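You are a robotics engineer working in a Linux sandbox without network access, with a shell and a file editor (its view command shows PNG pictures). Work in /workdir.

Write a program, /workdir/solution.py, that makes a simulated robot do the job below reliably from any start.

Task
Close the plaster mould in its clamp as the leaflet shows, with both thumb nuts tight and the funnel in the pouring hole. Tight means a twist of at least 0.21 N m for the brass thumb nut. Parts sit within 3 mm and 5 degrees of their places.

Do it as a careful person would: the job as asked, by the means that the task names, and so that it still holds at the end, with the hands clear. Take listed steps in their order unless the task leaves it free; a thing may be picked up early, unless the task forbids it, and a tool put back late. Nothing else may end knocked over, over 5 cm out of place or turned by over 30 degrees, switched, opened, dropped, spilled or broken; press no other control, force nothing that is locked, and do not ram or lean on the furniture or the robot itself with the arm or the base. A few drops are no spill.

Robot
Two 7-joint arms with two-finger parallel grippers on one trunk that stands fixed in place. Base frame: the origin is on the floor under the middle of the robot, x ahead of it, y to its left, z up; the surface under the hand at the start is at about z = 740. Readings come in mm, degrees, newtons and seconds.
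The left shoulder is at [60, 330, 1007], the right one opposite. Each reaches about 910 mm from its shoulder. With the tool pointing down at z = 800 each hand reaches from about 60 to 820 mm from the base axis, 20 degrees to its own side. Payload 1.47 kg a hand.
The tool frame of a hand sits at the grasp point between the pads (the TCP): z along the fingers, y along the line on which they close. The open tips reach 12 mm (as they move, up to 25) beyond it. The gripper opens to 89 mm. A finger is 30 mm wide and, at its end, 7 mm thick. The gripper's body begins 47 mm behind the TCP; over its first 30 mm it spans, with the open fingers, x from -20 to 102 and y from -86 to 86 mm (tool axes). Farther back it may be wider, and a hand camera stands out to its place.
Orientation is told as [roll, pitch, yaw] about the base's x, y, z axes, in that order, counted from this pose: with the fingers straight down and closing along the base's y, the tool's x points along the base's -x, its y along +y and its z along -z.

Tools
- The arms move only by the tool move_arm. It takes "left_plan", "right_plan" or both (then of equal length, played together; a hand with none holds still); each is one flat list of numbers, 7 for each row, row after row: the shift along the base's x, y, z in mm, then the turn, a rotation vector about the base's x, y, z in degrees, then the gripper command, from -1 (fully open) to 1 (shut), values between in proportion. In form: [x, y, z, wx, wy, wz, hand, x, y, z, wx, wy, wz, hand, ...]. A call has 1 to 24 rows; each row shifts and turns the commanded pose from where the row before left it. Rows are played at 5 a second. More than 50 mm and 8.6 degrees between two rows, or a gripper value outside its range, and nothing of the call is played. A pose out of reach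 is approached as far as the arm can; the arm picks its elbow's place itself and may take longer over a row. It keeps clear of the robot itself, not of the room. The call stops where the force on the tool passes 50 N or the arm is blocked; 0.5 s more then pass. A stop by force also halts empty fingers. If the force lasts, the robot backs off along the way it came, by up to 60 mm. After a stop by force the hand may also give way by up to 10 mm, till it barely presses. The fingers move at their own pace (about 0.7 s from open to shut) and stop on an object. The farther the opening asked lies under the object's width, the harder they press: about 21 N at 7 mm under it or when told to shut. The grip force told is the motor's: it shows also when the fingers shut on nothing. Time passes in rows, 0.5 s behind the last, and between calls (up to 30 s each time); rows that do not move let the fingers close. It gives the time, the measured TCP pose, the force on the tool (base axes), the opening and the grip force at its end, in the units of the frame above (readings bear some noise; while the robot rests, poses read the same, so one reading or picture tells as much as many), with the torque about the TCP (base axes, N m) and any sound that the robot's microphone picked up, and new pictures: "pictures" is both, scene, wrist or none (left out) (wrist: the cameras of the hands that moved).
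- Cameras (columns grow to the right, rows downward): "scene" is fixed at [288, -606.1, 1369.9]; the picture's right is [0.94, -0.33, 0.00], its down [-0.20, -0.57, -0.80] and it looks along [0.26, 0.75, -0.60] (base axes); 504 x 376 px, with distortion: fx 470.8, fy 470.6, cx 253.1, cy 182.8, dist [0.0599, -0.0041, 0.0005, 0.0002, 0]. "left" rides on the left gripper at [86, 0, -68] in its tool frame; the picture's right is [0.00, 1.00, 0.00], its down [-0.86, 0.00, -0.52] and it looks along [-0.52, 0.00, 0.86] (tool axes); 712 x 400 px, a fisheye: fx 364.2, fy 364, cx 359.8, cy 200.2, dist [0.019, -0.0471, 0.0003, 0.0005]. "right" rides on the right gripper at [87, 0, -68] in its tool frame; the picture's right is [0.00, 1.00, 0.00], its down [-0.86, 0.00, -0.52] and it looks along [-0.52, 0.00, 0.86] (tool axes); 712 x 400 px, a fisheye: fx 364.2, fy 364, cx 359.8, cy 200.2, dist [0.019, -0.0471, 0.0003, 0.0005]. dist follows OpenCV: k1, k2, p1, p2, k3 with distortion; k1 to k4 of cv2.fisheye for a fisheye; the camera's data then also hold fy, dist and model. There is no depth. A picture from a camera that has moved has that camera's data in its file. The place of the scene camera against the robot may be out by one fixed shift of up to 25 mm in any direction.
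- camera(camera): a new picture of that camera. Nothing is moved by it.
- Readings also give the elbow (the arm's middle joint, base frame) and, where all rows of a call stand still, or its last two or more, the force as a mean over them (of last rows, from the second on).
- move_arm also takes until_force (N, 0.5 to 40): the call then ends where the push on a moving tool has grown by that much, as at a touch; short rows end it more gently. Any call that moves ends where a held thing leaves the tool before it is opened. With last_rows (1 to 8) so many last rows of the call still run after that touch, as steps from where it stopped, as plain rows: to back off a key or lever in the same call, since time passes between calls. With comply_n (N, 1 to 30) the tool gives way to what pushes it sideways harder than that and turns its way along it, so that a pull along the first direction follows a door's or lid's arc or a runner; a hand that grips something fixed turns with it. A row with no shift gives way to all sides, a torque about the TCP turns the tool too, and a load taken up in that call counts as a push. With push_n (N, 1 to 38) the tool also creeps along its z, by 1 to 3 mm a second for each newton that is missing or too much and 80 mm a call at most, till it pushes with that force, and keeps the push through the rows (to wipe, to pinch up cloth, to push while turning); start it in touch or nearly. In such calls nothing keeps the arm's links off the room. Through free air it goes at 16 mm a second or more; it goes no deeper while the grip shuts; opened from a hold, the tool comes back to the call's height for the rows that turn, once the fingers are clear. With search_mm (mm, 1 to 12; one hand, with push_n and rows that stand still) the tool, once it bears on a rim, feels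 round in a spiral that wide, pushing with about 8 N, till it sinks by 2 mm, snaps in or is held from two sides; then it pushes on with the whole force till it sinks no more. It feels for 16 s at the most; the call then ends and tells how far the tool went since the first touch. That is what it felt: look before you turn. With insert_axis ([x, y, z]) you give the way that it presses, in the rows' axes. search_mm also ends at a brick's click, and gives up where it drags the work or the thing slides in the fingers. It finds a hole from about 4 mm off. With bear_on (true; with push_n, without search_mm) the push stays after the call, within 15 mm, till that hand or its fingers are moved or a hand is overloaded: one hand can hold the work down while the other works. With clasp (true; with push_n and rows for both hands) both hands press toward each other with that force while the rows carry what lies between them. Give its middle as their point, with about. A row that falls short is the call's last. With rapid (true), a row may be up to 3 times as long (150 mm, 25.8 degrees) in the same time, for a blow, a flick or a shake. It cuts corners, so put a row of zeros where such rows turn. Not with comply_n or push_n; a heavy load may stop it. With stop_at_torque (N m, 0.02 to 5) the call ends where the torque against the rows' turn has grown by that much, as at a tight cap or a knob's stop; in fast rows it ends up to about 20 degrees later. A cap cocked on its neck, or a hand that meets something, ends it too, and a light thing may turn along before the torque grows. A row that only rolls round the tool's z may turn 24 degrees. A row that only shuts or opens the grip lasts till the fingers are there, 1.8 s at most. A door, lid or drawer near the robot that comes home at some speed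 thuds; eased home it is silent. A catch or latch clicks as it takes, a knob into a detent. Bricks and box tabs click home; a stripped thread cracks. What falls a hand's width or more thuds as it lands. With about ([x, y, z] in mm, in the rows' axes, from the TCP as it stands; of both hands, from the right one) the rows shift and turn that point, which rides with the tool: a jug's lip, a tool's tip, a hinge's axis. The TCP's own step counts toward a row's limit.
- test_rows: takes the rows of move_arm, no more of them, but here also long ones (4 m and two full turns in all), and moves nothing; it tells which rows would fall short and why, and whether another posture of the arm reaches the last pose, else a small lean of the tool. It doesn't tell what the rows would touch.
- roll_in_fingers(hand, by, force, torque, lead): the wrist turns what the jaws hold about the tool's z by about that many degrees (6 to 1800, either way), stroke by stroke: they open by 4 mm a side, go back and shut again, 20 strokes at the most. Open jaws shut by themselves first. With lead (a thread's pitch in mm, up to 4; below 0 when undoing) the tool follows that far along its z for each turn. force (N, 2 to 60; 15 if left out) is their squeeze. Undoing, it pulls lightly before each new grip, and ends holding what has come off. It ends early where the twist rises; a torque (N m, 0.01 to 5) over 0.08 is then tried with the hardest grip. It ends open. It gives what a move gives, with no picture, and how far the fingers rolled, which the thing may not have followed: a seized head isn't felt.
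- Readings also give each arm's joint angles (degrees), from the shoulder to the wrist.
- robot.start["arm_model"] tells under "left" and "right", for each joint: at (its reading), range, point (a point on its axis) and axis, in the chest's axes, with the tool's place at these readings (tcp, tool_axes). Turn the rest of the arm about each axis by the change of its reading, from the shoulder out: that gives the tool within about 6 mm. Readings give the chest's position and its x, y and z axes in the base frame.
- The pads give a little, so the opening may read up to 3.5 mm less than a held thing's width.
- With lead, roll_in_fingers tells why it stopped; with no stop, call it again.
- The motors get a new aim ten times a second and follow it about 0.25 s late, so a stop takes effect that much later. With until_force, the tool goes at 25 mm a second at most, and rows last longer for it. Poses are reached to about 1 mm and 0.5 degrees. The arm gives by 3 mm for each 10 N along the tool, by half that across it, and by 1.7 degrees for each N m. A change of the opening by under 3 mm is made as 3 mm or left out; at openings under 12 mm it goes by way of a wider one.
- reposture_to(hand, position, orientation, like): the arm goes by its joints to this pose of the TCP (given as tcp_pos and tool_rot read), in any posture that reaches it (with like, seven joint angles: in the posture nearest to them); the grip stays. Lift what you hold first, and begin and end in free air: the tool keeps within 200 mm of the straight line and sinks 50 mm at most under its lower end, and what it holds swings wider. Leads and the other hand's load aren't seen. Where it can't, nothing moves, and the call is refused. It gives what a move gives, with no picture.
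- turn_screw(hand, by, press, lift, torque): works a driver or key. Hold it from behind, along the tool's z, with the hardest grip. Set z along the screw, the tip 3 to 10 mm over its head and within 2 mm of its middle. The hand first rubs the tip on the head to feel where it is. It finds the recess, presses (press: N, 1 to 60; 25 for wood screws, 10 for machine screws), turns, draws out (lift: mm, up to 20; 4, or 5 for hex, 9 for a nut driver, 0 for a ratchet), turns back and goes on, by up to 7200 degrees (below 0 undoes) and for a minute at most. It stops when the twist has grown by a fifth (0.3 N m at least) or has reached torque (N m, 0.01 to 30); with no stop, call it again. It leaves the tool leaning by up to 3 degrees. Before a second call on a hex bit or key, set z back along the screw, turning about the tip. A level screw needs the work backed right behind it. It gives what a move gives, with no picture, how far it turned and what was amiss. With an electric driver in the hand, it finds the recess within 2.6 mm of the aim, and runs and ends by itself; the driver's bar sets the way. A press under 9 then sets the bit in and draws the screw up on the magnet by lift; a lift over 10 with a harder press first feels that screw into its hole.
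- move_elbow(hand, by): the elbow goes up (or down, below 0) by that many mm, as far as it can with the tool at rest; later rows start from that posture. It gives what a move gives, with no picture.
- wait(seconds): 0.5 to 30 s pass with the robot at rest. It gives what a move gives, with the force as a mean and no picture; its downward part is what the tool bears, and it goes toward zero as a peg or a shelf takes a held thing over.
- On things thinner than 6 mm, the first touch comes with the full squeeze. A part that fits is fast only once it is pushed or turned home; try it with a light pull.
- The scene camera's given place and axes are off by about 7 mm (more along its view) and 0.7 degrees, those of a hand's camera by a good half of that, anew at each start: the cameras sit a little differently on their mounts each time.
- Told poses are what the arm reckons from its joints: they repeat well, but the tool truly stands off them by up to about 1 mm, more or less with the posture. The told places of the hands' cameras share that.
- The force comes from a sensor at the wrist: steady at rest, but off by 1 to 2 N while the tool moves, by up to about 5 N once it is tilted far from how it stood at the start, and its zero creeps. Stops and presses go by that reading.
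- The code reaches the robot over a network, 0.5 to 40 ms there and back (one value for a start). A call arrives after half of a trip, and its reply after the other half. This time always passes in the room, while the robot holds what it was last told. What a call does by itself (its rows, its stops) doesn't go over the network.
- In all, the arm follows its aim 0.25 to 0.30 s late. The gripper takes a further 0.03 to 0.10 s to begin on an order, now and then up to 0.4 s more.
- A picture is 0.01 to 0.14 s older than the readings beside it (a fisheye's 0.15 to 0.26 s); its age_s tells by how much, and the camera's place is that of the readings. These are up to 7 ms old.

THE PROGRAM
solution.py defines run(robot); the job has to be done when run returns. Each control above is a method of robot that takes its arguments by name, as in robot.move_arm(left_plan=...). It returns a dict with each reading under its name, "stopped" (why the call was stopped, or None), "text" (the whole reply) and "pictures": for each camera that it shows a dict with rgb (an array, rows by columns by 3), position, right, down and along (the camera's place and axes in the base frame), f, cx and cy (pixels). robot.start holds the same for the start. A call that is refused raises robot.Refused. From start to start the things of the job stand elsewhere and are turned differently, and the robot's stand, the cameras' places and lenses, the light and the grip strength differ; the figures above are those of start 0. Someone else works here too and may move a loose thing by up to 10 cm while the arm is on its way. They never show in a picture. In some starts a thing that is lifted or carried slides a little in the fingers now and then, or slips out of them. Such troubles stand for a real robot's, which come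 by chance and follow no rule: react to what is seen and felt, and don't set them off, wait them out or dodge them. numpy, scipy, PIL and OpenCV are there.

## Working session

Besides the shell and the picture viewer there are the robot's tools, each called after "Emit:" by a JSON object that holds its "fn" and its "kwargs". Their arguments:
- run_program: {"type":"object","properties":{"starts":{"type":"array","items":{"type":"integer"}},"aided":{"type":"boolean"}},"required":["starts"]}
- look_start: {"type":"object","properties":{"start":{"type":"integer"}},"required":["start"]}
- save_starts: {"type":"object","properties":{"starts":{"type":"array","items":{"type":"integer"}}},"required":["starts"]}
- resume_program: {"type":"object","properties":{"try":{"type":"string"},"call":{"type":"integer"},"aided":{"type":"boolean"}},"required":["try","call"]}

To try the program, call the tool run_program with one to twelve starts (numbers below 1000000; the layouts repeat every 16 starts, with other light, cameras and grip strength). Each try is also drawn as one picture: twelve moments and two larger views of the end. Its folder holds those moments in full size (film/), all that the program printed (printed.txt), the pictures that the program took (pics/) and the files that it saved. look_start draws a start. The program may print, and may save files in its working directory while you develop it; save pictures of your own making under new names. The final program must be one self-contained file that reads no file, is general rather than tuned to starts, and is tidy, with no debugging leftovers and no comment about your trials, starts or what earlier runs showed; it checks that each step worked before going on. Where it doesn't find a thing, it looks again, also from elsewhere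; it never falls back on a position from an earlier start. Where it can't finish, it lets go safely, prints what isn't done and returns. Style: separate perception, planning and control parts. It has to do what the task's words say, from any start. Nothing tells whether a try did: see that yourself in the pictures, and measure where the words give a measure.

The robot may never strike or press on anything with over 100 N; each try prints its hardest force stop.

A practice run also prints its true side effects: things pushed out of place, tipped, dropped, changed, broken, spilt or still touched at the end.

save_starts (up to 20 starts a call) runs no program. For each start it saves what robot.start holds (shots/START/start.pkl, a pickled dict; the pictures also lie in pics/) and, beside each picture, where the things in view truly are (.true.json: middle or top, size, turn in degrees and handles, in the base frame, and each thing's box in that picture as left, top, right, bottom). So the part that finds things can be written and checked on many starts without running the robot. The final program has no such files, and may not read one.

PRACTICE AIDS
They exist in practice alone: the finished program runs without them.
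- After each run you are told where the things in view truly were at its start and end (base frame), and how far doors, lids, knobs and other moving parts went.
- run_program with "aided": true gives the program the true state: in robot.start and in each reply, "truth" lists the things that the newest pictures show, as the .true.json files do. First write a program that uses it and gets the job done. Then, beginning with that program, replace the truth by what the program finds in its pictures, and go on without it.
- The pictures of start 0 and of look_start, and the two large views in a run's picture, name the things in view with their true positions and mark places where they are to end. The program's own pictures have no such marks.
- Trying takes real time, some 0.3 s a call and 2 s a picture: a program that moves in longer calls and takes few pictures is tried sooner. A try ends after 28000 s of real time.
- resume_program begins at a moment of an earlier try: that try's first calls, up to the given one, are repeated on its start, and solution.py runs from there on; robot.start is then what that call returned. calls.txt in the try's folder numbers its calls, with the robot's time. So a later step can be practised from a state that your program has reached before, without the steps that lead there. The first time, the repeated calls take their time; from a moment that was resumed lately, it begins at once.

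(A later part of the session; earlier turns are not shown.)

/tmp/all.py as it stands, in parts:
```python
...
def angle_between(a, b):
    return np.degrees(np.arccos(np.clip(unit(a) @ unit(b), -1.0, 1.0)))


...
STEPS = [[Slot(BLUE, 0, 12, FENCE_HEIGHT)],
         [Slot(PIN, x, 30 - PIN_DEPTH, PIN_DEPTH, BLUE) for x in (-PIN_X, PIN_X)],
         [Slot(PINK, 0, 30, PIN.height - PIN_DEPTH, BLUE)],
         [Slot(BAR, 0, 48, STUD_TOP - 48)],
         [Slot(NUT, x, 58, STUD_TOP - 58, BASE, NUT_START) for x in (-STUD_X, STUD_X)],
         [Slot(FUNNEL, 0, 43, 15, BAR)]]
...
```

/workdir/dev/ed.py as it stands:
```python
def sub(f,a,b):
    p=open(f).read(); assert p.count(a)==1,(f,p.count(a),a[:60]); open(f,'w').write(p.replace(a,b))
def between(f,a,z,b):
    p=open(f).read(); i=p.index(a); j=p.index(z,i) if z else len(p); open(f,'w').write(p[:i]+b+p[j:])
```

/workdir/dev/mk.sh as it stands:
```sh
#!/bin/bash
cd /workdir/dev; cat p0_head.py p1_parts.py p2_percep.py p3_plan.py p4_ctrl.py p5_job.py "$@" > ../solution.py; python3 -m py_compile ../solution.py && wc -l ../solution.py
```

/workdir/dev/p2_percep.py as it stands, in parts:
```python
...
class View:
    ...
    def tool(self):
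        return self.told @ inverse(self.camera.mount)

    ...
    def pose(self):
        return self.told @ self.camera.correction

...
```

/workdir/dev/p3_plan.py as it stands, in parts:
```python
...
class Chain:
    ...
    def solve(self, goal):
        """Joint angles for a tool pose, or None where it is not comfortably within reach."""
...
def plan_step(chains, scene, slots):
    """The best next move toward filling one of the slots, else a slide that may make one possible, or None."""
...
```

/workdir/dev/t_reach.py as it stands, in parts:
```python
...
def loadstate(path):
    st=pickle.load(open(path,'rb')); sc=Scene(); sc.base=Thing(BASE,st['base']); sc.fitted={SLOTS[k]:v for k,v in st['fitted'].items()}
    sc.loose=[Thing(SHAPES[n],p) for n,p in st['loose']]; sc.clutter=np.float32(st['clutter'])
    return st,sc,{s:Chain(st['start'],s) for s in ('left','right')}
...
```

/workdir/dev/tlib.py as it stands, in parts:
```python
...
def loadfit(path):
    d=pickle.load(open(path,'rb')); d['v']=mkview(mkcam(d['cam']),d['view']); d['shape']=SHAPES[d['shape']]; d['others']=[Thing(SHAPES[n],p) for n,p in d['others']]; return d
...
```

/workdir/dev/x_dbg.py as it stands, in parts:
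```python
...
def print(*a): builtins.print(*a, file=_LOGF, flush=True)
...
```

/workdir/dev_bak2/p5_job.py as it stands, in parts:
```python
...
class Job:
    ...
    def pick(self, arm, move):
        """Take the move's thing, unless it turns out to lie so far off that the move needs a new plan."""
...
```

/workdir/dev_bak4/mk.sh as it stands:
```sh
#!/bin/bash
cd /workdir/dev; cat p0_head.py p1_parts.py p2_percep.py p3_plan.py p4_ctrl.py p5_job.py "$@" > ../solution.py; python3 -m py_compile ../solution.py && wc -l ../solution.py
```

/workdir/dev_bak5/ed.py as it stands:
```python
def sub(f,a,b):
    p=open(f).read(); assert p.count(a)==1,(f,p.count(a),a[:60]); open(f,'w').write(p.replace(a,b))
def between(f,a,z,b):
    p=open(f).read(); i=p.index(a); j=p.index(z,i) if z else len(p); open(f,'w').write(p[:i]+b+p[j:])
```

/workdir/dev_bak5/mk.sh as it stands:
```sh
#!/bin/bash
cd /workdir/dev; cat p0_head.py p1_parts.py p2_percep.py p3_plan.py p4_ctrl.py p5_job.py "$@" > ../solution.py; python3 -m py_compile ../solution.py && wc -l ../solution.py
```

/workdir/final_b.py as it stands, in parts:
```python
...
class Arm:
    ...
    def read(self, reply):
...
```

```bash
cd /workdir/dev; cat p3_plan.py
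```

```text
# ======================================================================================
# Planning
# ======================================================================================

REACH, WRIST_LENGTH = 724.0, 247.0
MOST_CROSSING = 175.0  # how far a hand may go over to the parked arm's side


def wrist_of(tool):
    return apply(tool, -WRIST_LENGTH * Z)


class Chain:
    """The kinematics of one arm, solved for postures with the elbow up."""

    def __init__(self, start, side):
        model = start["arm_model"][side]
        chest = shift(*start["chest position"])
        chest[:3, :3] = np.array(start["chest axes"]).T
        self.home, self.limits = np.array(model["at"]), np.array(model["range"])
        self.points = apply(chest, model["point"])
        self.axes = unit(np.array(model["axis"]) @ chest[:3, :3].T)
        tool = shift(*model["tcp"])
        tool[:3, :3] = Rotation.from_matrix(np.array(model["tool_axes"]).T).as_matrix()
        self.tool = chest @ tool
        self.shoulder = self.points[0]
        self.outward = np.sign(self.shoulder[1])

    def forward(self, joints):
        """The tool's pose, and a point and the axis of each joint."""
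        spins = Rotation.from_rotvec(self.axes * (joints - self.home)[:, None], degrees=True).as_matrix()
        pose, points, axes = np.eye(4), np.empty((7, 3)), np.empty((7, 3))
        for k, (spin, point) in enumerate(zip(spins, self.points)):
            points[k], axes[k] = pose[:3, :3] @ point + pose[:3, 3], pose[:3, :3] @ self.axes[k]
            pose[:3, :3] = pose[:3, :3] @ spin
            pose[:3, 3] = points[k] - pose[:3, :3] @ point
        return pose @ self.tool, points, axes

    def spans(self, tool, margin=0.0):
        return np.linalg.norm(wrist_of(tool) - self.shoulder) < REACH - margin

    def solve(self, goal):
        """Joint angles for a tool pose, or None where it is not comfortably within reach."""
        if not self.spans(goal):
            return None
        wrist = wrist_of(goal) - self.shoulder
        joints = np.array([-self.outward * np.degrees(np.arctan2(wrist[1], wrist[0])), 30, 0, 85, 0, 65, 0])
        pose, _, axes = self.forward(joints)
        twist = Rotation.from_matrix(goal[:3, :3] @ pose[:3, :3].T).as_quat(canonical=True)
        joints[6] = np.degrees(2 * np.arctan2(twist[:3] @ axes[6], twist[3]))
        for _ in range(25):
            pose, points, axes = self.forward(joints)
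            error = np.r_[offset(pose, goal), -joints[2]] * (1, 1, 1, 3.5, 3.5, 3.5, 3.5)
            if np.abs(error).max() < 0.2:
                joints[6] = (joints[6] + 180) % 360 - 180
                inside = np.all((joints > self.limits[:, 0] + 7) & (joints < self.limits[:, 1] - 7))
                free = points[4, 2] > TABLE + 110 and np.hypot(*points[4, :2]) > 300
                return joints if inside and free and joints[3] > 25 and joints[5] > 12 else None
            slopes = np.vstack([np.radians(np.cross(axes, pose[:3, 3] - points).T), 3.5 * axes.T, 3.5 * np.eye(7)[2]])
            step = np.linalg.solve(slopes.T @ slopes + 0.005 * np.eye(7), slopes.T @ error)
            joints = joints + step * min(1.0, 25 / np.abs(step).max())
        return None

    def overhead(self, pose):
        """A pose at travel height over the given one, drawn toward the shoulder if its reach is short."""
        high = raised(pose, gripper_skin(30.0), TRAVEL_HEIGHT)
        inward = unit((self.shoulder - pose[:3, 3]) * (1, 1, 0))
        for back in range(0, 61, 2) if high[2, 3] > pose[2, 3] else ():
            if self.spans(shift(*back * inward) @ high, 1.0):
                return shift(*back * inward) @ high
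        return high

    @staticmethod
    def strain(joints):
        """A cost for postures near the wrist's end stops or with the arm nearly straight."""
        roll, elbow = abs(joints[6]), joints[3]
        return np.sum(np.square([max(roll - 140, 0) / 15, roll / 400, max(55 - elbow, 0) / 15, joints[4] / 100]))

    def swing(self, joints, goal_joints):
        """The tool's poses while all joints turn evenly."""
        return [self.forward(between)[0] for between in np.linspace(joints, goal_joints, 16)]

    def sweep(self, start, joints, goal, goal_joints):
        """Poses on the straight line to the goal, turned as the joints would turn the tool."""
        count = int(max(np.linalg.norm(goal[:3, 3] - start[:3, 3]) / 15, np.abs(goal_joints - joints).max() / 5)) + 1
        first, last = (offset(self.forward(q)[0], pose)[3:] for q, pose in ((joints, start), (goal_joints, goal)))
        poses = []
        for share in np.arange(1, count + 1) / count:
            pose = turn(first + share * (last - first)) @ self.forward(joints + share * (goal_joints - joints))[0]
            poses.append(placed(pose, start[:3, 3] + share * (goal[:3, 3] - start[:3, 3])))
        return poses


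def box_skin(low, high, spacing):
    axes = [np.linspace(a, b, int(np.ceil((b - a) / spacing)) + 1) for a, b in zip(low, high)]
    points = np.stack(np.meshgrid(*axes), axis=-1).reshape(-1, 3)
    return points[np.any(np.isclose(points, low) | np.isclose(points, high), axis=1)]


@functools.lru_cache
def gripper_skin(*openings):
    """Points on the gripper's surface, with the fingers at each of the given openings."""
    fingers = [box for opening in openings for box in finger_boxes(opening)]
    return np.vstack([box_skin(low, high, 4.0 if high[2] > 0 else 7.0) for low, high in fingers]
                     + [box_skin(low, high, 8.0 if high[2] > -60 else 18.0) for low, high in BODY_BOXES])


def part_skin(shape):
    vertices = np.vstack(shape.solids)
    return vertices if shape.turned else box_skin(vertices.min(axis=0), vertices.max(axis=0), 6.0)


class Terrain:
    """How high the things on the table stand, for keeping clear of them."""

    MARGINS = (1, 2, 3, 5, 8)
    COSTS = (np.inf, 20.0, 6.0, 1.5, 0.4, 0.0)

    def __init__(self, clutter, things):
        self.heights = clutter.copy()
        for solid in (solid for thing in things for solid in thing.solids()):
            top = paint(np.zeros_like(clutter), cells_of(solid), float(solid[:, 2].max() - TABLE))
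            np.maximum(self.heights, top, out=self.heights)
        self.grown = [cv2.dilate(self.heights, disc(margin)) for margin in self.MARGINS]

    def headroom(self, points, level=-1):
        """The least height of the points above the things within a margin around them."""
        return (points[:, 2] - TABLE - self.grown[level][index_of(points)]).min()

    def room(self, height=0.0):
        """For each cell, how far it is to the nearest thing that stands higher than that."""
        return cv2.distanceTransform(np.uint8(self.heights <= height), cv2.DIST_L2, 5) * CELL

    def crowding(self, points):
        """A cost for how close the points come to things beside them; infinite if they touch."""
        level = 0
        while level < len(self.MARGINS) and self.headroom(points, level) > 0.9:
            level += 1
        return self.COSTS[level]

    def skirt(self, tool, skin):
        """The tool's pose, drawn up and back until the given points on it pass over everything."""
        for _ in range(25):
            if self.headroom(apply(tool, skin)) > 5:
                break
            tool = shift(x=-8, z=5) @ tool
        return tool


# ---- Choosing how to take a part and where to put it

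CARRY_HEIGHT = TABLE + STUD_TOP + 12
TRAVEL_HEIGHT = TABLE + 135
HOVER = 45.0
FINGER_ROOM = 11.0

# For each part: the height on its axis at which it is pinched, and how much lower the fingertips go.
PINCHES = {BLUE: (12, 8.5), PINK: (12, 8), BAR: (6, 4), PIN: (22, 8), NUT: (10, 6.5), FUNNEL: (35, 9)}


@dataclass
class Goal:
    """A pose for a part: in a slot, or else on the table."""

    pose: np.ndarray
    slot: object
    cost: float


@dataclass
class Move:
    """One pick and place. `pose` is the thing's, and `grip` is the tool in that frame once the fingers are shut."""

    side: str
    thing: Thing
    pose: np.ndarray
    pick: np.ndarray
    grip: np.ndarray
    goal: Goal
    cost: float


@dataclass
class Slide:
    """Sliding a thing along under shut fingertips, which begin at `tool`."""

    side: str
    thing: Thing
    tool: np.ndarray
    by: np.ndarray


def equivalents(shape, pose):
    """Poses that look the same as the given one and keep the part's y axis level."""
    tilted = abs(pose[2, 2]) < 0.99
    poses = [pose @ turn(Z, spin) for spin in range(0, 360, 15 if shape.turned and not tilted else 180)]
    if shape is PIN and tilted:
        poses += [other @ shift(z=PIN.height) @ turn(Y, 180) for other in poses]
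    return poses


def aligned(shape, seat, pose):
    """The seat, turned about its own axis as near to the given pose as the part's symmetry allows."""
    local = inverse(seat) @ pose
    spin = np.degrees(np.arctan2(local[1, 0] - local[0, 1], local[0, 0] + local[1, 1]))
    return seat @ turn(Z, spin if shape.turned else 180 * round(spin / 180))


def pinch_pose(shape, pose, pitch=0, slide=0, roll=0, shallow=False):
    """The tool's pose for a grip across the part's y axis, and the tool in the part's frame once it is shut."""
    height, depth = PINCHES[shape]
    pinch = apply(pose, (slide, 0, height))
    depth = min(depth, pinch[2] - min(apply(pose, solid)[:, 2].min() for solid in shape.solids) - 1.6)
    if shallow:
        depth /= 4
    elif slide and shape is BLUE:
        depth -= 3.0
    frame = level_frame(placed(pose, pinch)) if shape.turned else placed(pose, pinch)
    tool = turn(Y, pitch) @ TOOL_DOWN
    side = 1 if pitch > 0 else -1
    corner = apply(tool, (-side * FINGER_HALF_WIDTH, 0, tip_reach(shape.width)))
    slope = np.tan(np.radians(max(abs(pitch), 0.01)))
    chord = min(depth / slope, 2 * FINGER_HALF_WIDTH / np.hypot(1, slope)) - depth * slope
    lift = (shape.width / 2 + FINGER_ROOM) * np.sin(np.radians(abs(roll)))
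    tool = placed(tool, np.array([side * chord / 2, 0, lift - depth]) - corner)
    return frame @ turn(X, roll) @ tool, inverse(pose) @ frame @ tool


def raised(tool, skin, height):
    """The tool's pose lifted until the given points on it are at least at that height."""
    return shift(z=max(0.0, height - apply(tool, skin)[:, 2].min())) @ tool


class Planner:
    """Finds the arm, the grip and the goal for moving one thing."""

    STAGING_COST = 14.0
    SHALLOW_COST = 25.0
    MISHAP_COST = 2.0  # for a pose like one in which something went wrong
    MOST_TILT = 60.0
    NUT_DROP = 12.0  # how far a nut may fall when slanted fingers cannot set it right down
    PITCHES = (0, 10, -10, 20, -20, 30, -30, 45, -45, 56, -56)

    def __init__(self, chains, scene, thing, slot=None, openings=None):
        self.chains, self.thing, self.shape = chains, thing, thing.shape
        self.terrain = Terrain(scene.clutter, scene.things(slot or thing))
        self.mishaps = np.array(scene.mishaps).reshape(-1, 4, 4)
        self.skin = gripper_skin(*openings or (self.shape.width, self.shape.width + FINGER_ROOM))

    def pose_cost(self, side, tool, rise):
        """The cost of coming straight down to a tool pose from `rise` mm above it."""
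        chain = self.chains[side]
        outward = chain.outward * tool[1, 3]
        if min(outward, chain.outward * wrist_of(tool)[1]) < -MOST_CROSSING or not chain.spans(tool):
            return np.inf
        cost = self.terrain.crowding(apply(tool, self.skin))
        for pose in (shift(z=rise) @ tool, tool):
            joints = chain.solve(pose) if cost < np.inf else None
            if joints is None:
                return np.inf
        gaps = np.abs(self.mishaps - tool)
        repeats = np.sum((gaps[:, :2, 3].max(axis=1) < 12) & (gaps[:, :3, :3].max(axis=(1, 2)) < 0.45))
        return cost + chain.strain(joints) + max(0.0, -outward) / 100 + self.MISHAP_COST * repeats ** 2

    def grips(self, pose):
        """Ways to take the thing, each with its least cost, the cheapest first."""
        slides, rolls = ((0,), (0,)) if self.shape.turned else ((0, 18, -18), (0, 4, -4))
        options = [(abs(pitch) / 7 + abs(slide) / 5 + abs(roll) + self.SHALLOW_COST * shallow, same,
                    *pinch_pose(self.shape, same, pitch, slide, roll, shallow))
                   for same in equivalents(self.shape, pose)
                   for pitch, slide, roll, shallow in itertools.product(self.PITCHES, slides, rolls, (False, True))]
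        return sorted(options, key=FIRST)

    def variants(self, goals):
        return [Goal(same, goal.slot, goal.cost) for goal in goals for same in equivalents(self.shape, goal.pose)]

    def best_goal(self, side, grip, goals, bound=np.inf):
        """The cheapest goal for a part held in a certain way, with its full cost."""
        best = Goal(None, None, bound)
        tools = np.array([goal.pose for goal in goals]).reshape(-1, 4, 4) @ grip
        tilts = np.degrees(np.arccos(np.clip(-tools[:, 2, 2], -1, 1)))
        leasts = np.array([goal.cost for goal in goals]) + tilts / 7
        for k in np.argsort(leasts, kind="stable"):
            goal, tool = goals[k], tools[k]
            if leasts[k] < best.cost and tilts[k] < (1 if goal.slot and self.shape is NUT else self.MOST_TILT):
                drop = raised(tool, self.skin, TABLE + 1.5)[2, 3] - tool[2, 3] if self.shape is NUT else 0.0
                drop, rise = min(drop, self.NUT_DROP), max(CARRY_HEIGHT - goal.pose[2, 3], 20)
                cost = leasts[k] + drop / 2 + self.pose_cost(side, shift(z=drop) @ tool, rise)
                best = Goal(goal.pose, goal.slot, cost) if cost < best.cost else best
        return best

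    def best_move(self, pose, goals, bound):
        """The cheapest move from a pose to one of the goals, or None if all cost more than the bound."""
        best, places, goals = None, {}, self.variants(goals)
        floor = min((goal.cost for goal in goals), default=np.inf)
        for least, same, pick, grip in self.grips(pose):
            for side in self.chains:
                key = side, tuple(grip.round(2).ravel() + 0.0)
                if least + (places[key].cost if key in places else floor) >= bound:
                    continue
                cost = least + self.pose_cost(side, pick, CARRY_HEIGHT - TABLE)
                if cost + floor < bound and key not in places:
                    places[key] = self.best_goal(side, grip, goals, bound)
                if key in places and cost + places[key].cost < bound and places[key].pose is not None:
                    bound = cost + places[key].cost
                    best = Move(side, self.thing, same, pick, grip, places[key], bound)
        return best

    def remoteness(self, spots):
        """A cost for spots that are not in easy reach of both arms."""
        distances = [np.linalg.norm(spots - chain.shoulder[:2], axis=-1) for chain in self.chains.values()]
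        return np.abs(np.max(distances, axis=0) - 610) / 40 + np.abs(spots[..., 1]) / 100

    def stages(self, tilt, yaws):
        """Goals on free parts of the table that both arms reach."""
        spots = GRID[::16, ::16][self.terrain.room()[::16, ::16] > self.shape.length / 2 + 32]
        spots = spots[spots[:, 0] > 350]
        costs = self.remoteness(spots)
        chosen = []
        for k in np.argsort(costs):
            if len(chosen) < 6 and all(np.linalg.norm(spots[k] - spots[other]) > 70 for other in chosen):
                chosen.append(k)
        rest = lying(self.shape, tilt)
        return [Goal(shift(*spots[k], TABLE) @ turn(Z, yaw) @ rest, None, self.STAGING_COST + costs[k])
                for k in chosen for yaw in yaws]

    def next_move(self, seats, bound):
        """A move straight to one of the seats, or else one that brings the thing nearer to that."""
        pose = self.thing.pose
        upright = self.stages(0, (0,) if self.shape.turned else (0, 45, 90, 135))
        move = self.best_move(pose, seats + upright, bound)
        if move or bound < self.STAGING_COST or pose[2, 2] > 0.99 or not self.shape.turned:
            return move
        goals = []
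        for goal in self.stages(90, range(0, 180 if self.shape is PIN else 360, 30)):
            onward = self.best_move(goal.pose, upright, min([goal.cost for goal in goals] + [60]) + 3)
            goals += [Goal(goal.pose, None, onward.cost)] if onward else []
        return self.best_move(pose, goals, bound)

    def ways_out(self, outline_points):
        """Shifts that bring the thing into free room or nearer to the arms, the best first."""
        room = self.terrain.room(outline_points[:, 2].min() - TABLE + 1)
        ways = []
        for direction, length in itertools.product(ring(1.0, 0.0, 12), (20, 40, 60)):
            gaps = np.array([room[index_of(outline_points + direction * gone)] for gone in range(0, length + 1, 5)])
            brushes = np.sum(gaps < 2.5, axis=1)
            if brushes.max() <= brushes[0]:
                end = (self.thing.middle() + direction * length)[:2]
                ways.append((4 * self.remoteness(end) + length / 20 - min(gaps[-1].min(), 30), direction * length))
        return [by for _, by in sorted(ways, key=FIRST)]

    def best_slide(self):
        """A slide for a thing that cannot be gripped where it is, or None."""
        if self.shape in (PIN, FUNNEL) and self.thing.pose[2, 2] > 0.99:
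            return None
        points = apply(self.thing.pose, part_skin(self.shape))
        top = points[points[:, 2] > points[:, 2].max() - 1].mean(axis=0)
        touches = []
        contacts = [(0, 0), (0, 10), (0, -10), (30, -FINGER_HALF_WIDTH)]  # the tool's pitch, and where its tips touch
        for side, yaw, (pitch, along) in itertools.product(self.chains, range(0, 360, 15), contacts):
            tool = turn(Z, yaw) @ turn(Y, pitch) @ TOOL_DOWN
            tool = placed(tool, top - apply(tool, (along, 0, tip_reach(0))))
            touches.append((abs(along) / 4 + self.pose_cost(side, tool, HOVER), side, tool))
        touches = sorted((touch for touch in touches if touch[0] < np.inf), key=FIRST)
        for by, (_, side, tool) in itertools.product(self.ways_out(points), touches):
            if all(self.pose_cost(side, shift(*share * by) @ tool, HOVER) < np.inf for share in (0.3, 0.6, 1)):
                return Slide(side, self.thing, tool, by)
        return None


def plan_step(chains, scene, slots):
    """The best next move toward filling one of the slots, else a slide that may make one possible, or None."""
    seats = [Goal(scene.seat(slot), slot, 0.0) for slot in slots]
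    stock, best = sorted(scene.stock(slots[0].shape), key=lambda thing: -thing.pose[2, 2]), None
    for thing in stock:
        best = Planner(chains, scene, thing).next_move(seats, best.cost if best else 100.0) or best
    for thing in stock:
        best = best or Planner(chains, scene, thing, openings=(0.0,)).best_slide()
    return best


def plan_set_down(chains, scene, side, load, pose):
    """A goal on the table for a held part that now has the given pose, or None."""
    planner = Planner(chains, scene, Thing(load.shape, pose))
    tilt = min(load.shape.tilts, key=lambda tilt: abs(tilt - angle_between(pose[:3, 2], Z)))
    goals = planner.variants(planner.stages(tilt, range(0, 360, 30)))
    return planner.best_goal(side, inverse(load.pose), goals).pose


def plan_visit(chains, scene, slot):
    """The arm that best reaches the part in a slot, and its upright grip in the slot's frame; or None."""
    seat = scene.base.pose @ slot.pose
    planner = Planner(chains, scene, Thing(slot.shape, seat), slot)
    tools = [pinch_pose(slot.shape, same)[0] for same in equivalents(slot.shape, seat)]
    cost, side, tool = min(((planner.pose_cost(side, tool, HOVER + slot.start), side, tool)
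                            for side in chains for tool in tools), key=FIRST)
    return (side, inverse(seat) @ tool) if cost < np.inf else None
```

```bash
cd /workdir; for r in runs/03[345]_*; do n=$(grep -c Setback $r/printed.txt); [ "$n" != 0 ] && [ "$n" -lt 10 ] && echo "$r: $(grep Setback $r/printed.txt | cut -c10- | tr '\n' ' ')"; done; grep -n -A22 'funnel:' runs/034_start165/log.txt | cut -c1-170 | head -60;  grep -n -A22 'funnel:' runs/034_start181/log.txt | cut -c1-170 | head -30
```

```text
runs/033_start160: the funnel is not between the fingers. 
runs/033_start164: the pink half does not sit in its place. 
runs/033_start165: the funnel does not go into its place. 
runs/033_start167: the pink half is not between the fingers. the funnel does not sit in its place. 
runs/033_start170: the thumb nut is not between the fingers. 
runs/035_start202: the guide pin is not between the fingers. 
runs/035_start203: the right arm was stopped in row 5 (right hand): the held thing left the tool; the commanded pose is now the measured one. the thumb nut is not between the fingers. 
runs/035_start204: the clamp bar is not between the fingers. 
runs/035_start213: the thumb nut is not between the fingers. the funnel does not go into its place. the funnel is not seen between the fingers. 
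229:[441] funnel:l c9 t10/52
230-   [448] f119_funnel rest d=[-0.4  -0.87  0.   -0.   -0.   -1.04] s=0.80 n=122
231-   settle (-0.2 0.1 -0.0 0.4)
232-   feel False [ 0.24 -0.01 -0.41 -0.29  0.2  -0.04] [0.0, 0.5, 0.9]
233-   [452] f120_funnel rest d=[ 0.29  0.19  0.02 -0.   -0.    0.  ] s=0.85 n=121
234-   [452] f121_funnel rest d=[-0.01  0.13 -0.25 -0.   -0.    0.08] s=0.80 n=238
235-   settle (-0.2 -0.2 0.1 0.2)
236-   [456] f122_funnel hand d=[ 0.41  0.04  0.01  0.02  0.07 -0.13] s=0.48 n=63
237-   [460] f123_funnel hand d=[-0.16  0.   -0.18 -0.    0.03  0.  ] s=0.55 n=72
238-   [460] f124_base rest d=[ 0.19 -0.37  0.4  -0.    0.    0.57] s=1.00 n=48
239-   [460] f125_bar rest d=[ 1.11  2.1   0.    0.   -0.    0.43] s=0.90 n=110
240-   feel False [ 0.12  0.86  0.03  0.27 -0.14 -0.02] [0.0, 1.0, 0.2]
241-   [463] f126_funnel hand d=[-0.02  0.   -0.01 -0.   -0.01  0.  ] s=0.52 n=68
242-   [463] f127_base rest d=[ 0.24 -0.16 -0.05  0.   -0.   -0.1 ] s=0.85 n=79
243-   [463] f128_bar rest d=[ 0.48  0.73  0.    0.    0.   -0.15] s=0.70 n=101
244-   settle (0.7 -0.3 0.2 0.5)(-0.3 -0.5 -0.1 0.3)(-0.2 -0.3 -0.3 0.4)
245-   feel True [-0.12 -0.39 16.99  0.25 -0.2  -0.05] [0.3, 0.9, 0.9]
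246-   press [ 0.9   0.8  -0.1  -0.16 -0.21  0.01] [-1.1, 2.1, 8.1] None
247-   press [ -2.4   -2.5  -15.    -1.03  -0.34   1.09] [-0.2, 0.9, 2.7] stopped in row 2 (left hand): it sank and bears again, or is held from two sides; the commanded 
248-[469] seek [ -2.4  -2.5 -15. ]
249-   [476] f129_base rest d=[-0.2  -0.22  0.09  0.   -0.   -0.09] s=0.98 n=41
250-   [476] f130_funnel rest d=[ 1.13  1.97 -0.36 -0.47  0.43  0.  ] s=0.79 n=151
251-STATE 476
254:[481] funnel:l c9 t10/52
255-   [488] f135_funnel rest d=[-1.15  0.08  0.    0.   -0.   -0.48] s=0.81 n=125
256-   settle (-0.3 -0.7 -0.7 0.2)
257-   feel False [ 0.09 -0.13 -0.91  0.1   0.1   0.15] [0.0, 0.1, -1.2]
258-   [492] f136_funnel rest d=[-0.01 -0.03  0.1  -0.    0.   -0.24] s=0.85 n=122
259-   [492] f137_funnel rest d=[ 0.01 -0.03  0.13 -0.    0.   -0.2 ] s=0.83 n=247
260-   settle 
261-   [495] f138_funnel hand d=[ 0.07  0.05  0.03  0.01  0.22 -0.05] s=0.64 n=84
262-   [499] f139_funnel hand d=[ 0.2  -0.    0.17 -0.   -0.    0.01] s=0.52 n=68
263-   [499] f140_base rest d=[ 0.99 -0.21  0.46 -0.    0.    0.22] s=1.00 n=36
264-   [499] f141_bar rest d=[-0.15  2.84  0.   -0.    0.   -0.09] s=0.93 n=119
265-   feel False [ 0.38 -0.16 -0.98  0.08  0.24  0.  ] [0.4, -0.3, -1.1]
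266-   [502] f142_funnel hand d=[-0.01  0.    0.01 -0.   -0.    0.  ] s=0.45 n=60
267-   [502] f143_base rest d=[-0.22  1.31  0.51  0.    0.   -0.28] s=0.81 n=61
268-   [502] f144_bar rest d=[ 0.85  1.87  0.   -0.   -0.    0.1 ] s=0.68 n=100
269-   settle (-0.4 -0.1 0.2 0.2)
270-   feel True [ 0.08 -0.98  9.31 -0.05  0.14 -0.  ] [0.8, -1.7, -1.2]
271-   press [ 0.2  -0.3  -8.1  -0.34 -0.1  -0.06] [-1.7, -0.9, 8.2] None
272-   [513] f145_base rest d=[-0.14  0.58 -0.08 -0.   -0.   -0.04] s=1.00 n=35
273-   [513] f146_funnel rest d=[ 0.55  0.76 -1.04 -0.38 -0.16 -0.  ] s=0.90 n=169
274-STATE 513
275-The mould is closed, clamped and has its funnel.
```

```bash
cd /workdir/dev; python3 - <<'E'
exec(open('tlib.py').read())
ims=[]
for r,n in (('034_start165','f125_bar'),('034_start181','f141_bar')):
    d=loadfit(f'../runs/{r}/{n}.pkl'); v=d['v']; print(v.tool[:3,3],v.tool[:3,2],v.eye,d['fit'][:3,3]); ims.append(np.uint8(np.clip(v.image[...,::-1],0,255)))
cv2.imwrite('/tmp/m.png',np.hstack(ims))
E
grep -h -o '[a-z]*:[lr] c[0-9]* t[0-9]*/[0-9]*[^|]*' ../runs/03[124]_*/printed.txt ../runs/025_*/printed.txt | sed 's/\[.*\]//' | sort | uniq -c | sort -rn | head -30
```

```text
[622.5    3.32 873.47] [-0.21 -0.76 -0.62] [650.34 105.61 848.16] [620.05  -9.49 788.73]
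[622.06   1.07 873.35] [-0.21 -0.76 -0.61] [651.31  98.12 847.55] [619.78  -9.68 788.48]
      6 pin:r c4 t10/10 
      5 nut:r c50 t56/34 STAGE up0.0 18s 
      4 pin:l c4 t10/10 
      3 nut:r c50 t56/34 STAGE up0.0 20s 
      3 nut:r c50 t56/34 STAGE up0.0 17s 
      3 nut:l c35 t56/34 STAGE up1.0 
      3 nut:l c34 t56/34 STAGE up1.0 
      3 nut:l c18 t10/10 STAGE up1.0 
      2 pin:r c8 t20/20 
      2 pin:r c7 t20/20 
      2 pin:r c28 t56/34 STAGE up1.0 
      2 nut:r c50 t56/34 STAGE up0.0 19s 
      2 funnel:l c9 t10/52
      2 blue:l c5 t4/0 
      1 pink:r c5 t34/0 
      1 pink:r c29 t4/0 
      1 pink:l c5 t33/0 
      1 pink:l c42 t33/30 
      1 pink:l c20 t30/30 
      1 pink:l c11 t26/0 
      1 pink:l c10 t23/0 
      1 pin:r c5 t10/10 
      1 pin:r c3 t10/10 6s 
      1 pin:r c16 t30/25 
      1 pin:r c11 t30/25 
      1 pin:l c9 t20/20 
      1 pin:l c8 t20/20 8s 
      1 pin:l c8 t20/20 
      1 pin:l c6 t30/6 
      1 pin:l c5 t10/10 
```

View /tmp/m.png

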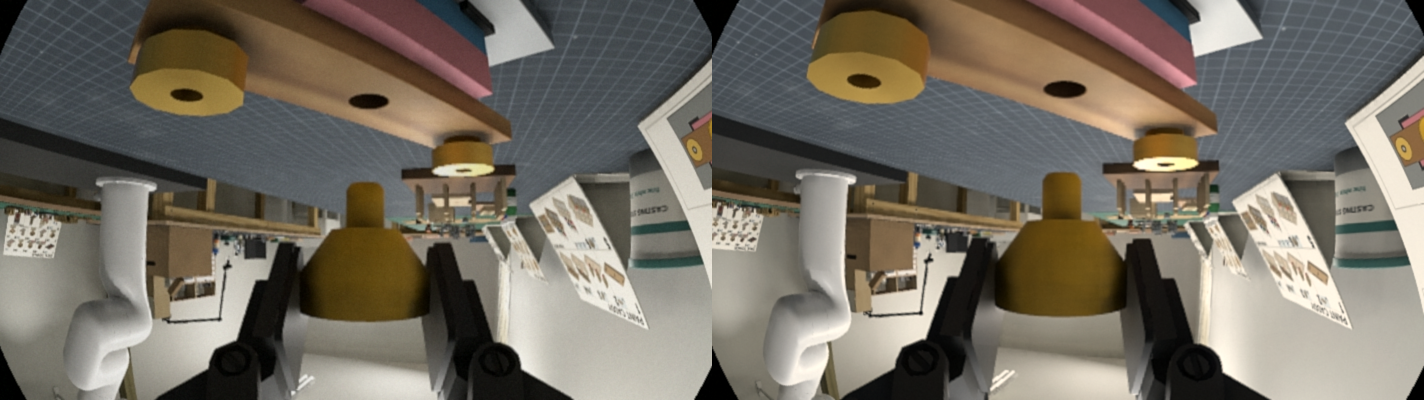

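```bash
cd /workdir/dev; python3 - <<'E'
exec(open('ed.py').read())
sub('p3_plan.py','''        leasts = np.array([goal.cost for goal in goals]) + tilts / 7
''','''        grazing = np.maximum(-tools[:, 2, 0] - 0.4, 0) * [self.GRAZING_COST * bool(goal.slot) for goal in goals]
        leasts = np.array([goal.cost for goal in goals]) + tilts / 7 + grazing
''')
sub('p3_plan.py','''    MISHAP_COST =''','''    GRAZING_COST = 20.0  # for a slant that puts the camera low, from where it judges a slot's place badly
    MISHAP_COST =''')
E
cat t_reach.py | head -20; cat > t_fun.py <<'E'
__name__='x'
exec(open('t_reach.py').read())
import glob,os
for run in ('034_start165','034_start181','025_start117'):
    fs=sorted(glob.glob(f'../runs/{run}/state*.pkl'),key=lambda f:int(re.findall(r'state(\d+)',f)[0]))
    if len(fs)<2: continue
    st,sc,ch=loadstate(fs[-2]); m=plan_step(ch,sc,STEPS[-1])
    if m is None: print(run,None); continue
    t=m.goal.pose@m.grip; print(run,m.side,'%.1f'%m.cost,m.goal.slot is not None,angle_between(m.pick[:3,2],-Z),angle_between(t[:3,2],-Z),t[2,0],ch[m.side].solve(m.pick),ch[m.side].solve(t))
E
python3 t_fun.py
```

```text
exec(open('tlib.py').read())
SLOTS=[s for st in STEPS for s in st]
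def loadstate(path):
    st=pickle.load(open(path,'rb')); sc=Scene(); sc.base=Thing(BASE,st['base']); sc.fitted={SLOTS[k]:v for k,v in st['fitted'].items()}
    sc.loose=[Thing(SHAPES[n],p) for n,p in st['loose']]; sc.clutter=np.float32(st['clutter'])
    return st,sc,{s:Chain(st['start'],s) for s in ('left','right')}
if __name__=='__main__':
    st,sc,ch=loadstate('../runs/023_start112/state602.pkl'); print(st['grips'], sc.base.pose[:3,3], heading(sc.base.pose))
    for k,(side,yaw) in st['grips'].items():
        t=plan_nut_grip(sc,SLOTS[k],yaw); c=ch[side]
        for p in (t,shift(z=40)@t,c.overhead(shift(z=40)@t)): print(k,side,p[:3,3],np.linalg.norm(apply(p,-WRIST_LENGTH*Z)-c.shoulder).round(1),c.solve(p))
    st,sc,ch=loadstate('../runs/023_start101/state300.pkl')
    m=plan_step(ch,sc,[SLOTS[4]]); c=ch[m.side]
    for p in (m.pick,shift(z=80)@m.pick,c.overhead(shift(z=80)@m.pick)): print(m.side,p[:3,3],np.linalg.norm(apply(p,-WRIST_LENGTH*Z)-c.shoulder).round(1),c.solve(p))
    print(c.limits.T)
034_start165 left 11.0 True 10.000000000640123 52.00254797856291 0.7880381308297979 [  13.74   14.63   -0.    137.79   -7.83   18.04 -158.72] [  15.15   47.08   -0.     81.77   58.49   67.55 -122.57]
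034_start181 left 11.3 True 10.000000000640123 52.00579505618722 0.7880730191471224 [  13.54   14.58   -0.    137.83   -7.25   17.96 -160.3 ] [  15.26   46.82   -0.     82.26   58.9    66.97 -122.49]
025_start117 left 11.3 True 10.000000000640123 52.00373994776226 0.7880509388396506 [  13.77   14.43   -0.    138.08   -7.25   17.87 -160.38] [  15.36   46.71   -0.     82.42   59.04   66.74 -122.41]
```

```bash
cd /workdir/dev; ./mk.sh x_dbg.py
```

```text
2034 ../solution.py
```

Emit:
{"fn": "run_program", "kwargs": {"starts": [201,207,213,165,229]}}

```text
start 201: the program ran to its end; ended at 812 s after 425 calls; force stops 0; side effects: none; picture: runs/042_start201/film.png
truly, at the start (base frame, mm): mould clamp base middle [596.0, -65.0, 774.0], turned -91.0 degrees; blue mould half middle [389.0, 19.0, 749.0], turned -49.0 degrees; pink mould half middle [453.0, -229.0, 749.0], turned -1.0 degrees; clamp bar middle [612.0, -309.0, 745.0], turned -89.0 degrees; brass guide pin middle [564.0, 255.0, 754.0], turned 51.0 degrees; brass guide pin middle [688.0, 40.0, 754.0], turned 136.0 degrees; small yellow funnel middle [428.0, -80.0, 760.0], turned -29.0 degrees; brass thumb nut middle [705.0, 158.0, 747.0], turned 162.0 degrees; brass thumb nut middle [527.0, 162.0, 747.0], turned -111.0 degrees; short upright panel middle [574.0, -515.0, 778.0], turned -90.0 degrees; short upright panel middle [616.0, -515.0, 778.0], turned -90.0 degrees; short upright panel middle [532.0, -515.0, 778.0], turned -90.0 degrees; long back panel middle [658.0, -515.0, 778.0], turned -90.0 degrees; mould leaflet middle [872.0, -53.0, 873.0], turned -89.0 degrees; panel holder middle [595.0, -515.0, 748.0], turned -90.0 degrees; pin holder middle [635.0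, 155.0, 750.0], turned -90.0 degrees
truly, at the end (base frame, mm): mould clamp base middle [596.0, -65.0, 774.0], turned -91.0 degrees; blue mould half middle [596.0, -66.0, 761.0], turned -91.0 degrees; pink mould half middle [596.0, -66.0, 779.0], turned 89.0 degrees; clamp bar middle [596.0, -65.0, 793.0], turned -91.0 degrees; small yellow funnel middle [597.0, -65.0, 803.0], turned -15.0 degrees; brass thumb nut middle [595.0, -129.0, 805.0], turned 102.0 degrees; brass thumb nut middle [597.0, -1.0, 805.0], turned 169.0 degrees; short upright panel middle [532.0, -515.0, 778.0], turned -90.0 degrees; short upright panel middle [574.0, -515.0, 778.0], turned -90.0 degrees; short upright panel middle [616.0, -515.0, 778.0], turned -90.0 degrees; panel holder middle [595.0, -515.0, 748.0], turned -90.0 degrees; long back panel middle [658.0, -515.0, 778.0], turned -90.0 degrees
survey True missing [] | blue:r | pin:l | pin:l | pink:r | bar:r | nut:l | scr1080 | scr900 | nut:l | scr1060 | scr900 | scr237/0.3 | scr183/0.3 | scr11/0.3 | scr21/0.3 | funnel:r

start 207: the program ran to its end; ended at 882 s after 452 calls; force stops 0; side effects: none; picture: runs/042_start207/film.png
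truly, at the start (base frame, mm): mould clamp base middle [478.0, -46.0, 774.0], turned 67.0 degrees; blue mould half middle [770.0, 182.0, 749.0], turned 70.0 degrees; pink mould half middle [735.0, -346.0, 749.0], turned -39.0 degrees; clamp bar middle [685.0, -214.0, 745.0], turned 176.0 degrees; brass guide pin middle [743.0, 273.0, 754.0], turned 35.0 degrees; brass guide pin middle [624.0, 254.0, 754.0], turned -48.0 degrees; small yellow funnel middle [614.0, 24.0, 760.0], turned 159.0 degrees; brass thumb nut middle [653.0, 362.0, 747.0], turned -1.0 degrees; brass thumb nut middle [560.0, -234.0, 747.0], turned 42.0 degrees; pin holder middle [685.0, 155.0, 750.0], turned -90.0 degrees; short upright panel middle [582.0, -515.0, 778.0], turned -90.0 degrees
truly, at the end (base frame, mm): mould clamp base middle [477.0, -46.0, 774.0], turned 67.0 degrees; blue mould half middle [477.0, -46.0, 761.0], turned -113.0 degrees; pink mould half middle [477.0, -46.0, 779.0], turned 67.0 degrees; clamp bar middle [477.0, -45.0, 793.0], turned -113.0 degrees; small yellow funnel middle [477.0, -45.0, 803.0], turned 167.0 degrees; brass thumb nut middle [502.0, 13.0, 805.0], turned -99.0 degrees; brass thumb nut middle [452.0, -105.0, 805.0], turned 43.0 degrees; short upright panel middle [582.0, -515.0, 778.0], turned -90.0 degrees; short upright panel middle [624.0, -515.0, 778.0], turned -90.0 degrees; short upright panel middle [666.0, -515.0, 778.0], turned -90.0 degrees
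survey True missing [] | blue:l c5 t4/0 | pin:l | pin:l | pink:r | slid [-0.9 -0.   1.   0.  -0.  -0.3] s0.94 | bar:r | slid [-1.2  0.1  1.   0.  -1.6  0.1] s0.91 | nut:l | scr1090 | scr900 | nut:r | scr1060 | scr900 | scr216/0.3 | scr129/0.3 | scr53/0.3 | scr16/0.3 | funnel:r

start 213: the program ran to its end; ended at 1003 s after 519 calls; force stops 0; side effects: none; picture: runs/042_start213/film.png
truly, at the start (base frame, mm): mould clamp base middle [619.0, -11.0, 774.0], turned -60.0 degrees; blue mould half middle [395.0, 80.0, 749.0], turned -142.0 degrees; pink mould half middle [550.0, -239.0, 749.0], turned 39.0 degrees; clamp bar middle [769.0, -290.0, 745.0], turned 144.0 degrees; brass guide pin middle [608.0, 110.0, 754.0], turned 128.0 degrees; brass guide pin middle [771.0, -70.0, 754.0], turned 45.0 degrees; small yellow funnel middle [531.0, 220.0, 754.0], turned -151.0 degrees; brass thumb nut middle [674.0, 230.0, 747.0], turned -151.0 degrees; brass thumb nut middle [762.0, 48.0, 747.0], turned 59.0 degrees; pin holder middle [589.0, 248.0, 750.0], turned -83.0 degrees; short upright panel middle [582.0, -465.0, 778.0], turned -90.0 degrees
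truly, at the end (base frame, mm): mould clamp base middle [619.0, -11.0, 774.0], turned -60.0 degrees; blue mould half middle [620.0, -11.0, 761.0], turned 120.0 degrees; pink mould half middle [620.0, -11.0, 779.0], turned 120.0 degrees; clamp bar middle [620.0, -11.0, 793.0], turned -60.0 degrees; small yellow funnel middle [620.0, -11.0, 803.0], turned -90.0 degrees; brass thumb nut middle [587.0, 44.0, 805.0], turned 130.0 degrees; brass thumb nut middle [651.0, -67.0, 805.0], turned 21.0 degrees; short upright panel middle [582.0, -465.0, 778.0], turned -90.0 degrees; short upright panel middle [624.0, -465.0, 778.0], turned -90.0 degrees; pin holder middle [589.0, 248.0, 750.0], turned -83.0 degrees; short upright panel middle [666.0, -465.0, 778.0], turned -90.0 degrees; panel holder middle [645.0, -465.0, 748.0], turned -90.0 degrees
survey True missing [] | blue:l | pin:l | pin:r c4 t10/10 | pink:r | bar:r | !! a finger met something beside the clamp bar | survey True missing [] | bar:r | slid [-0.7 -0.   0.8 -0.  -0.8  0.1] s0.86 | nut:l | scr1080 | scr900 | nut:l c18 t10/10 STAGE[504.  96.] up1.0 | nut:r | scr1080 | scr900 | scr244/0.3 | scr145/0.3 | scr180/0.3 | scr43/0.3 | funnel:l c11 t10/52 | slid [ 0.7  0.  -1.2  0.   0.2  0. ] s1.00

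start 165: the program ran to its end; ended at 1010 s after 534 calls; force stops 0; side effects: none; picture: runs/042_start165/film.png
truly, at the start (base frame, mm): mould clamp base middle [619.0, -11.0, 774.0], turned -60.0 degrees; blue mould half middle [395.0, 80.0, 749.0], turned -142.0 degrees; pink mould half middle [550.0, -239.0, 749.0], turned 39.0 degrees; clamp bar middle [769.0, -290.0, 745.0], turned 144.0 degrees; brass guide pin middle [608.0, 110.0, 754.0], turned 128.0 degrees; brass guide pin middle [771.0, -70.0, 754.0], turned 45.0 degrees; small yellow funnel middle [531.0, 220.0, 754.0], turned -151.0 degrees; brass thumb nut middle [674.0, 230.0, 747.0], turned -151.0 degrees; brass thumb nut middle [762.0, 48.0, 747.0], turned 59.0 degrees; pin holder middle [589.0, 248.0, 750.0], turned -83.0 degrees
truly, at the end (base frame, mm): mould clamp base middle [619.0, -11.0, 774.0], turned -60.0 degrees; blue mould half middle [619.0, -11.0, 761.0], turned 120.0 degrees; pink mould half middle [620.0, -12.0, 779.0], turned -60.0 degrees; clamp bar middle [620.0, -12.0, 793.0], turned -60.0 degrees; small yellow funnel middle [620.0, -12.0, 803.0], turned -93.0 degrees; brass thumb nut middle [587.0, 44.0, 805.0], turned 140.0 degrees; brass thumb nut middle [651.0, -67.0, 805.0], turned -70.0 degrees; short upright panel middle [582.0, -465.0, 778.0], turned -90.0 degrees; short upright panel middle [624.0, -465.0, 778.0], turned -90.0 degrees; pin holder middle [589.0, 248.0, 750.0], turned -83.0 degrees; short upright panel middle [666.0, -465.0, 778.0], turned -90.0 degrees; panel holder middle [645.0, -465.0, 748.0], turned -90.0 degrees
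survey True missing [] | blue:l | slid [-0.3  0.   7.1  0.   0.3  0. ] s0.91 | pin:l | pin:r c4 t10/10 | pink:r | bar:r | nut:l | scr1080 | scr900 | nut:l c18 t10/10 STAGE[504.  96.] up1.0 | !! the left arm was stopped in row 5 (left hand): the held thing left the tool; the commanded pose is now the measured one | survey True missing [] | nut:l c20 t10/10 STAGE[504.  96.] up1.0 | nut:r | scr1080 | scr900 | scr231/0.3 | scr161/0.3 | scr43/0.3 | scr43/0.3 | funnel:l c11 t10/52 | slid [ 0.9 -0.  -1.4  0.   0.2 -0. ] s1.00

start 229: the program ran to its end; ended at 994 s after 516 calls; force stops 0; side effects: none; picture: runs/042_start229/film.png
truly, at the start (base frame, mm): mould clamp base middle [619.0, -11.0, 774.0], turned -60.0 degrees; blue mould half middle [395.0, 80.0, 749.0], turned -142.0 degrees; pink mould half middle [550.0, -239.0, 749.0], turned 39.0 degrees; clamp bar middle [769.0, -290.0, 745.0], turned 144.0 degrees; brass guide pin middle [608.0, 110.0, 754.0], turned 128.0 degrees; brass guide pin middle [771.0, -70.0, 754.0], turned 45.0 degrees; small yellow funnel middle [531.0, 220.0, 754.0], turned -151.0 degrees; brass thumb nut middle [674.0, 230.0, 747.0], turned -151.0 degrees; brass thumb nut middle [762.0, 48.0, 747.0], turned 59.0 degrees; pin holder middle [589.0, 248.0, 750.0], turned -83.0 degrees; short upright panel middle [582.0, -465.0, 778.0], turned -90.0 degrees; short upright panel middle [624.0, -465.0, 778.0], turned -90.0 degrees
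truly, at the end (base frame, mm): mould clamp base middle [619.0, -11.0, 774.0], turned -60.0 degrees; blue mould half middle [619.0, -11.0, 761.0], turned 120.0 degrees; pink mould half middle [619.0, -11.0, 779.0], turned -60.0 degrees; clamp bar middle [618.0, -11.0, 793.0], turned -60.0 degrees; small yellow funnel middle [619.0, -11.0, 803.0], turned -91.0 degrees; brass thumb nut middle [587.0, 44.0, 805.0], turned 139.0 degrees; brass thumb nut middle [651.0, -67.0, 805.0], turned 19.0 degrees; short upright panel middle [582.0, -465.0, 778.0], turned -90.0 degrees; short upright panel middle [624.0, -465.0, 778.0], turned -90.0 degrees; pin holder middle [589.0, 248.0, 750.0], turned -83.0 degrees; short upright panel middle [666.0, -465.0, 778.0], turned -90.0 degrees; panel holder middle [645.0, -465.0, 748.0], turned -90.0 degrees
survey True missing [] | blue:l | pin:l | seek [-1.8  0.6 -9.8] | pin:r c4 t10/10 | pink:r | bar:r | nut:l | scr1080 | scr900 | nut:l c18 t10/10 STAGE[504.  96.] up1.0 | nut:r | scr1080 | scr900 | scr246/0.3 | scr183/0.3 | scr0/0.3 | scr45/0.3 | funnel:l c11 t10/52 | !! the funnel does not sit in its place | survey True missing []
```

```bash
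cd /workdir/runs; grep -A26 'funnel:' 042_start229/log.txt | cut -c1-150 | tail -19; tail -6 042_start229/log.txt | cut -c1-150; echo; grep -B8 -A8 'finger met' 042_start213/log.txt | cut -c1-150; grep -m1 'clamp bar \[' 042_start213/log.txt; for s in 213 165; do tail -9 042_start$s/log.txt | cut -c1-150; done
```

```text
   [448] f123_funnel hand d=[ 0.48 -0.04 -0.69  0.    0.07 -0.02] s=1.00 n=124
   [448] f124_base rest d=[ 0.09  0.85  0.21 -0.   -0.   -0.45] s=1.00 n=57
   [448] f125_bar rest d=[-0.09 -0.38  0.    0.    0.    0.36] s=0.84 n=32
   feel False [-0.08  0.85  0.09 -0.13  0.21 -0.01] [-0.5, 0.4, -0.4]
   [451] f126_funnel hand d=[-0.15 -0.05  0.06 -0.    0.01 -0.01] s=1.00 n=124
   [451] f127_base rest d=[-0.   -0.06  0.33  0.   -0.    0.05] s=1.00 n=63
   [451] f128_bar rest d=[ 0.17  0.12  0.   -0.   -0.   -0.16] s=0.82 n=33
   settle (0.0 -0.3 -0.6 0.3)
   feel True [ 0.01  0.03  3.99  0.04 -0.27  0.05] [-0.6, 0.4, 0.3]
   [460] f129_base rest d=[ 0.18  0.12  0.02 -0.    0.   -0.04] s=1.00 n=181
   [460] f130_funnel rest d=[-0.24 -0.07  2.06 -0.61 -0.54 -0.  ] s=1.00 n=216
[460] !! the funnel does not sit in its place
Setback: the funnel does not sit in its place.
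   [505] f131_base rest d=[-0.72  0.2   0.87  0.    0.    0.34] s=0.97 n=626
[505] survey True missing []
       pin holder [588.9 248.6 750.5] yaw 97 up 1.00
       funnel [618.2 -11.5 804.6] yaw 6 up 1.00
STATE 505
   [513] f132_base rest d=[ 0.76 -1.09 -0.91 -0.   -0.    0.08] s=0.92 n=246
       pin holder [588.9 248.6 750.5] yaw 97 up 1.00
       funnel [618.2 -11.5 804.6] yaw 6 up 1.00
STATE 505
   [513] f132_base rest d=[ 0.76 -1.09 -0.91 -0.   -0.    0.08] s=0.92 n=246
   [513] f133_funnel rest d=[ 0.26  0.34  0.48 -0.39  0.53 -0.  ] s=1.00 n=258
The mould is closed, clamped and has its funnel.

   feel True [-0.   -0.31  3.16  0.01 -0.46  0.04] [0.1, 0.0, 0.4]
   [235] f046_base rest d=[ 0.45 -0.06 -0.06 -0.    0.   -0.  ] s=0.92 n=474
   [235] f047_pink rest d=[ 0.6  -0.41 -0.65 -0.51 -0.36 -0.01] s=1.00 n=360
STATE 235
[235] bar:r
   [240] f048_bar rest d=[-0.83  0.43  0.28  0.    0.   -0.04] s=1.00 n=206
   settle (0.1 0.2 0.1 0.2)
   feel True [-0.09 -0.08  4.89 -0.16  0.12  0.15] [0.1, 0.2, 0.4]
[242] !! a finger met something beside the clamp bar
Setback: a finger met something beside the clamp bar.
   [288] f049_base rest d=[ 0.26 -1.07 -0.47 -0.   -0.    0.05] s=0.92 n=774
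[288] survey True missing []
       clamp bar [ 711.7 -299.2  745. ] yaw 147 up 1.00
       pin holder [590.2 247.5 750.5] yaw 97 up 1.00
       funnel [532.1 219.8 754.6] yaw 180 up 0.47
       thumb nut [674.8 229.2 747.5] yaw 0 up 1.00
       thumb nut [761.7  46.7 747.5] yaw 0 up 1.00
STATE 288
       clamp bar [ 769.4 -289.9  745. ] yaw 143 up 1.00
   [507] f128_funnel hand d=[-0.06 -0.03 -0.03 -0.    0.02 -0.  ] s=1.00 n=124
   [507] f129_base rest d=[ 0.08  0.04 -0.22 -0.    0.    0.  ] s=1.00 n=56
   [507] f130_bar rest d=[-0.03 -0.06  0.   -0.    0.    0.02] s=0.69 n=25
   settle (-0.0 -0.4 -0.3 0.3)
   feel True [ 0.09 -0.28  3.9   0.05  0.25  0.02] [0.2, -0.5, 0.0]
   [516] f131_base rest d=[-0.09 -0.08  0.17  0.    0.    0.02] s=0.99 n=184
   [516] f132_funnel rest d=[ 0.61  0.03  1.62 -0.78  0.55 -0.  ] s=1.00 n=216
STATE 516
The mould is closed, clamped and has its funnel.
   [518] f132_base rest d=[-0.11 -0.07 -0.05  0.   -0.    0.12] s=0.98 n=61
   [518] f133_bar rest d=[ 0.13  0.13  0.   -0.    0.   -0.15] s=0.80 n=32
   settle (-0.3 -0.5 0.5 0.3)(-0.2 0.8 -0.8 0.2)(-0.7 -0.6 0.3 0.3)
   feel True [ 0.19  0.25  4.47  0.12 -0.15  0.13] [1.3, 0.7, 0.7]
   press [ 0.9  -0.3  -0.3  -0.45 -0.13 -0.09] [0.0, 1.8, 7.3] None
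   [531] f134_base rest d=[ 0.01  0.08  0.17 -0.    0.   -0.06] s=0.97 n=170
   [531] f135_funnel rest d=[ 1.01 -0.84  1.96 -0.34  0.06 -0.  ] s=1.00 n=216
STATE 531
The mould is closed, clamped and has its funnel.
```

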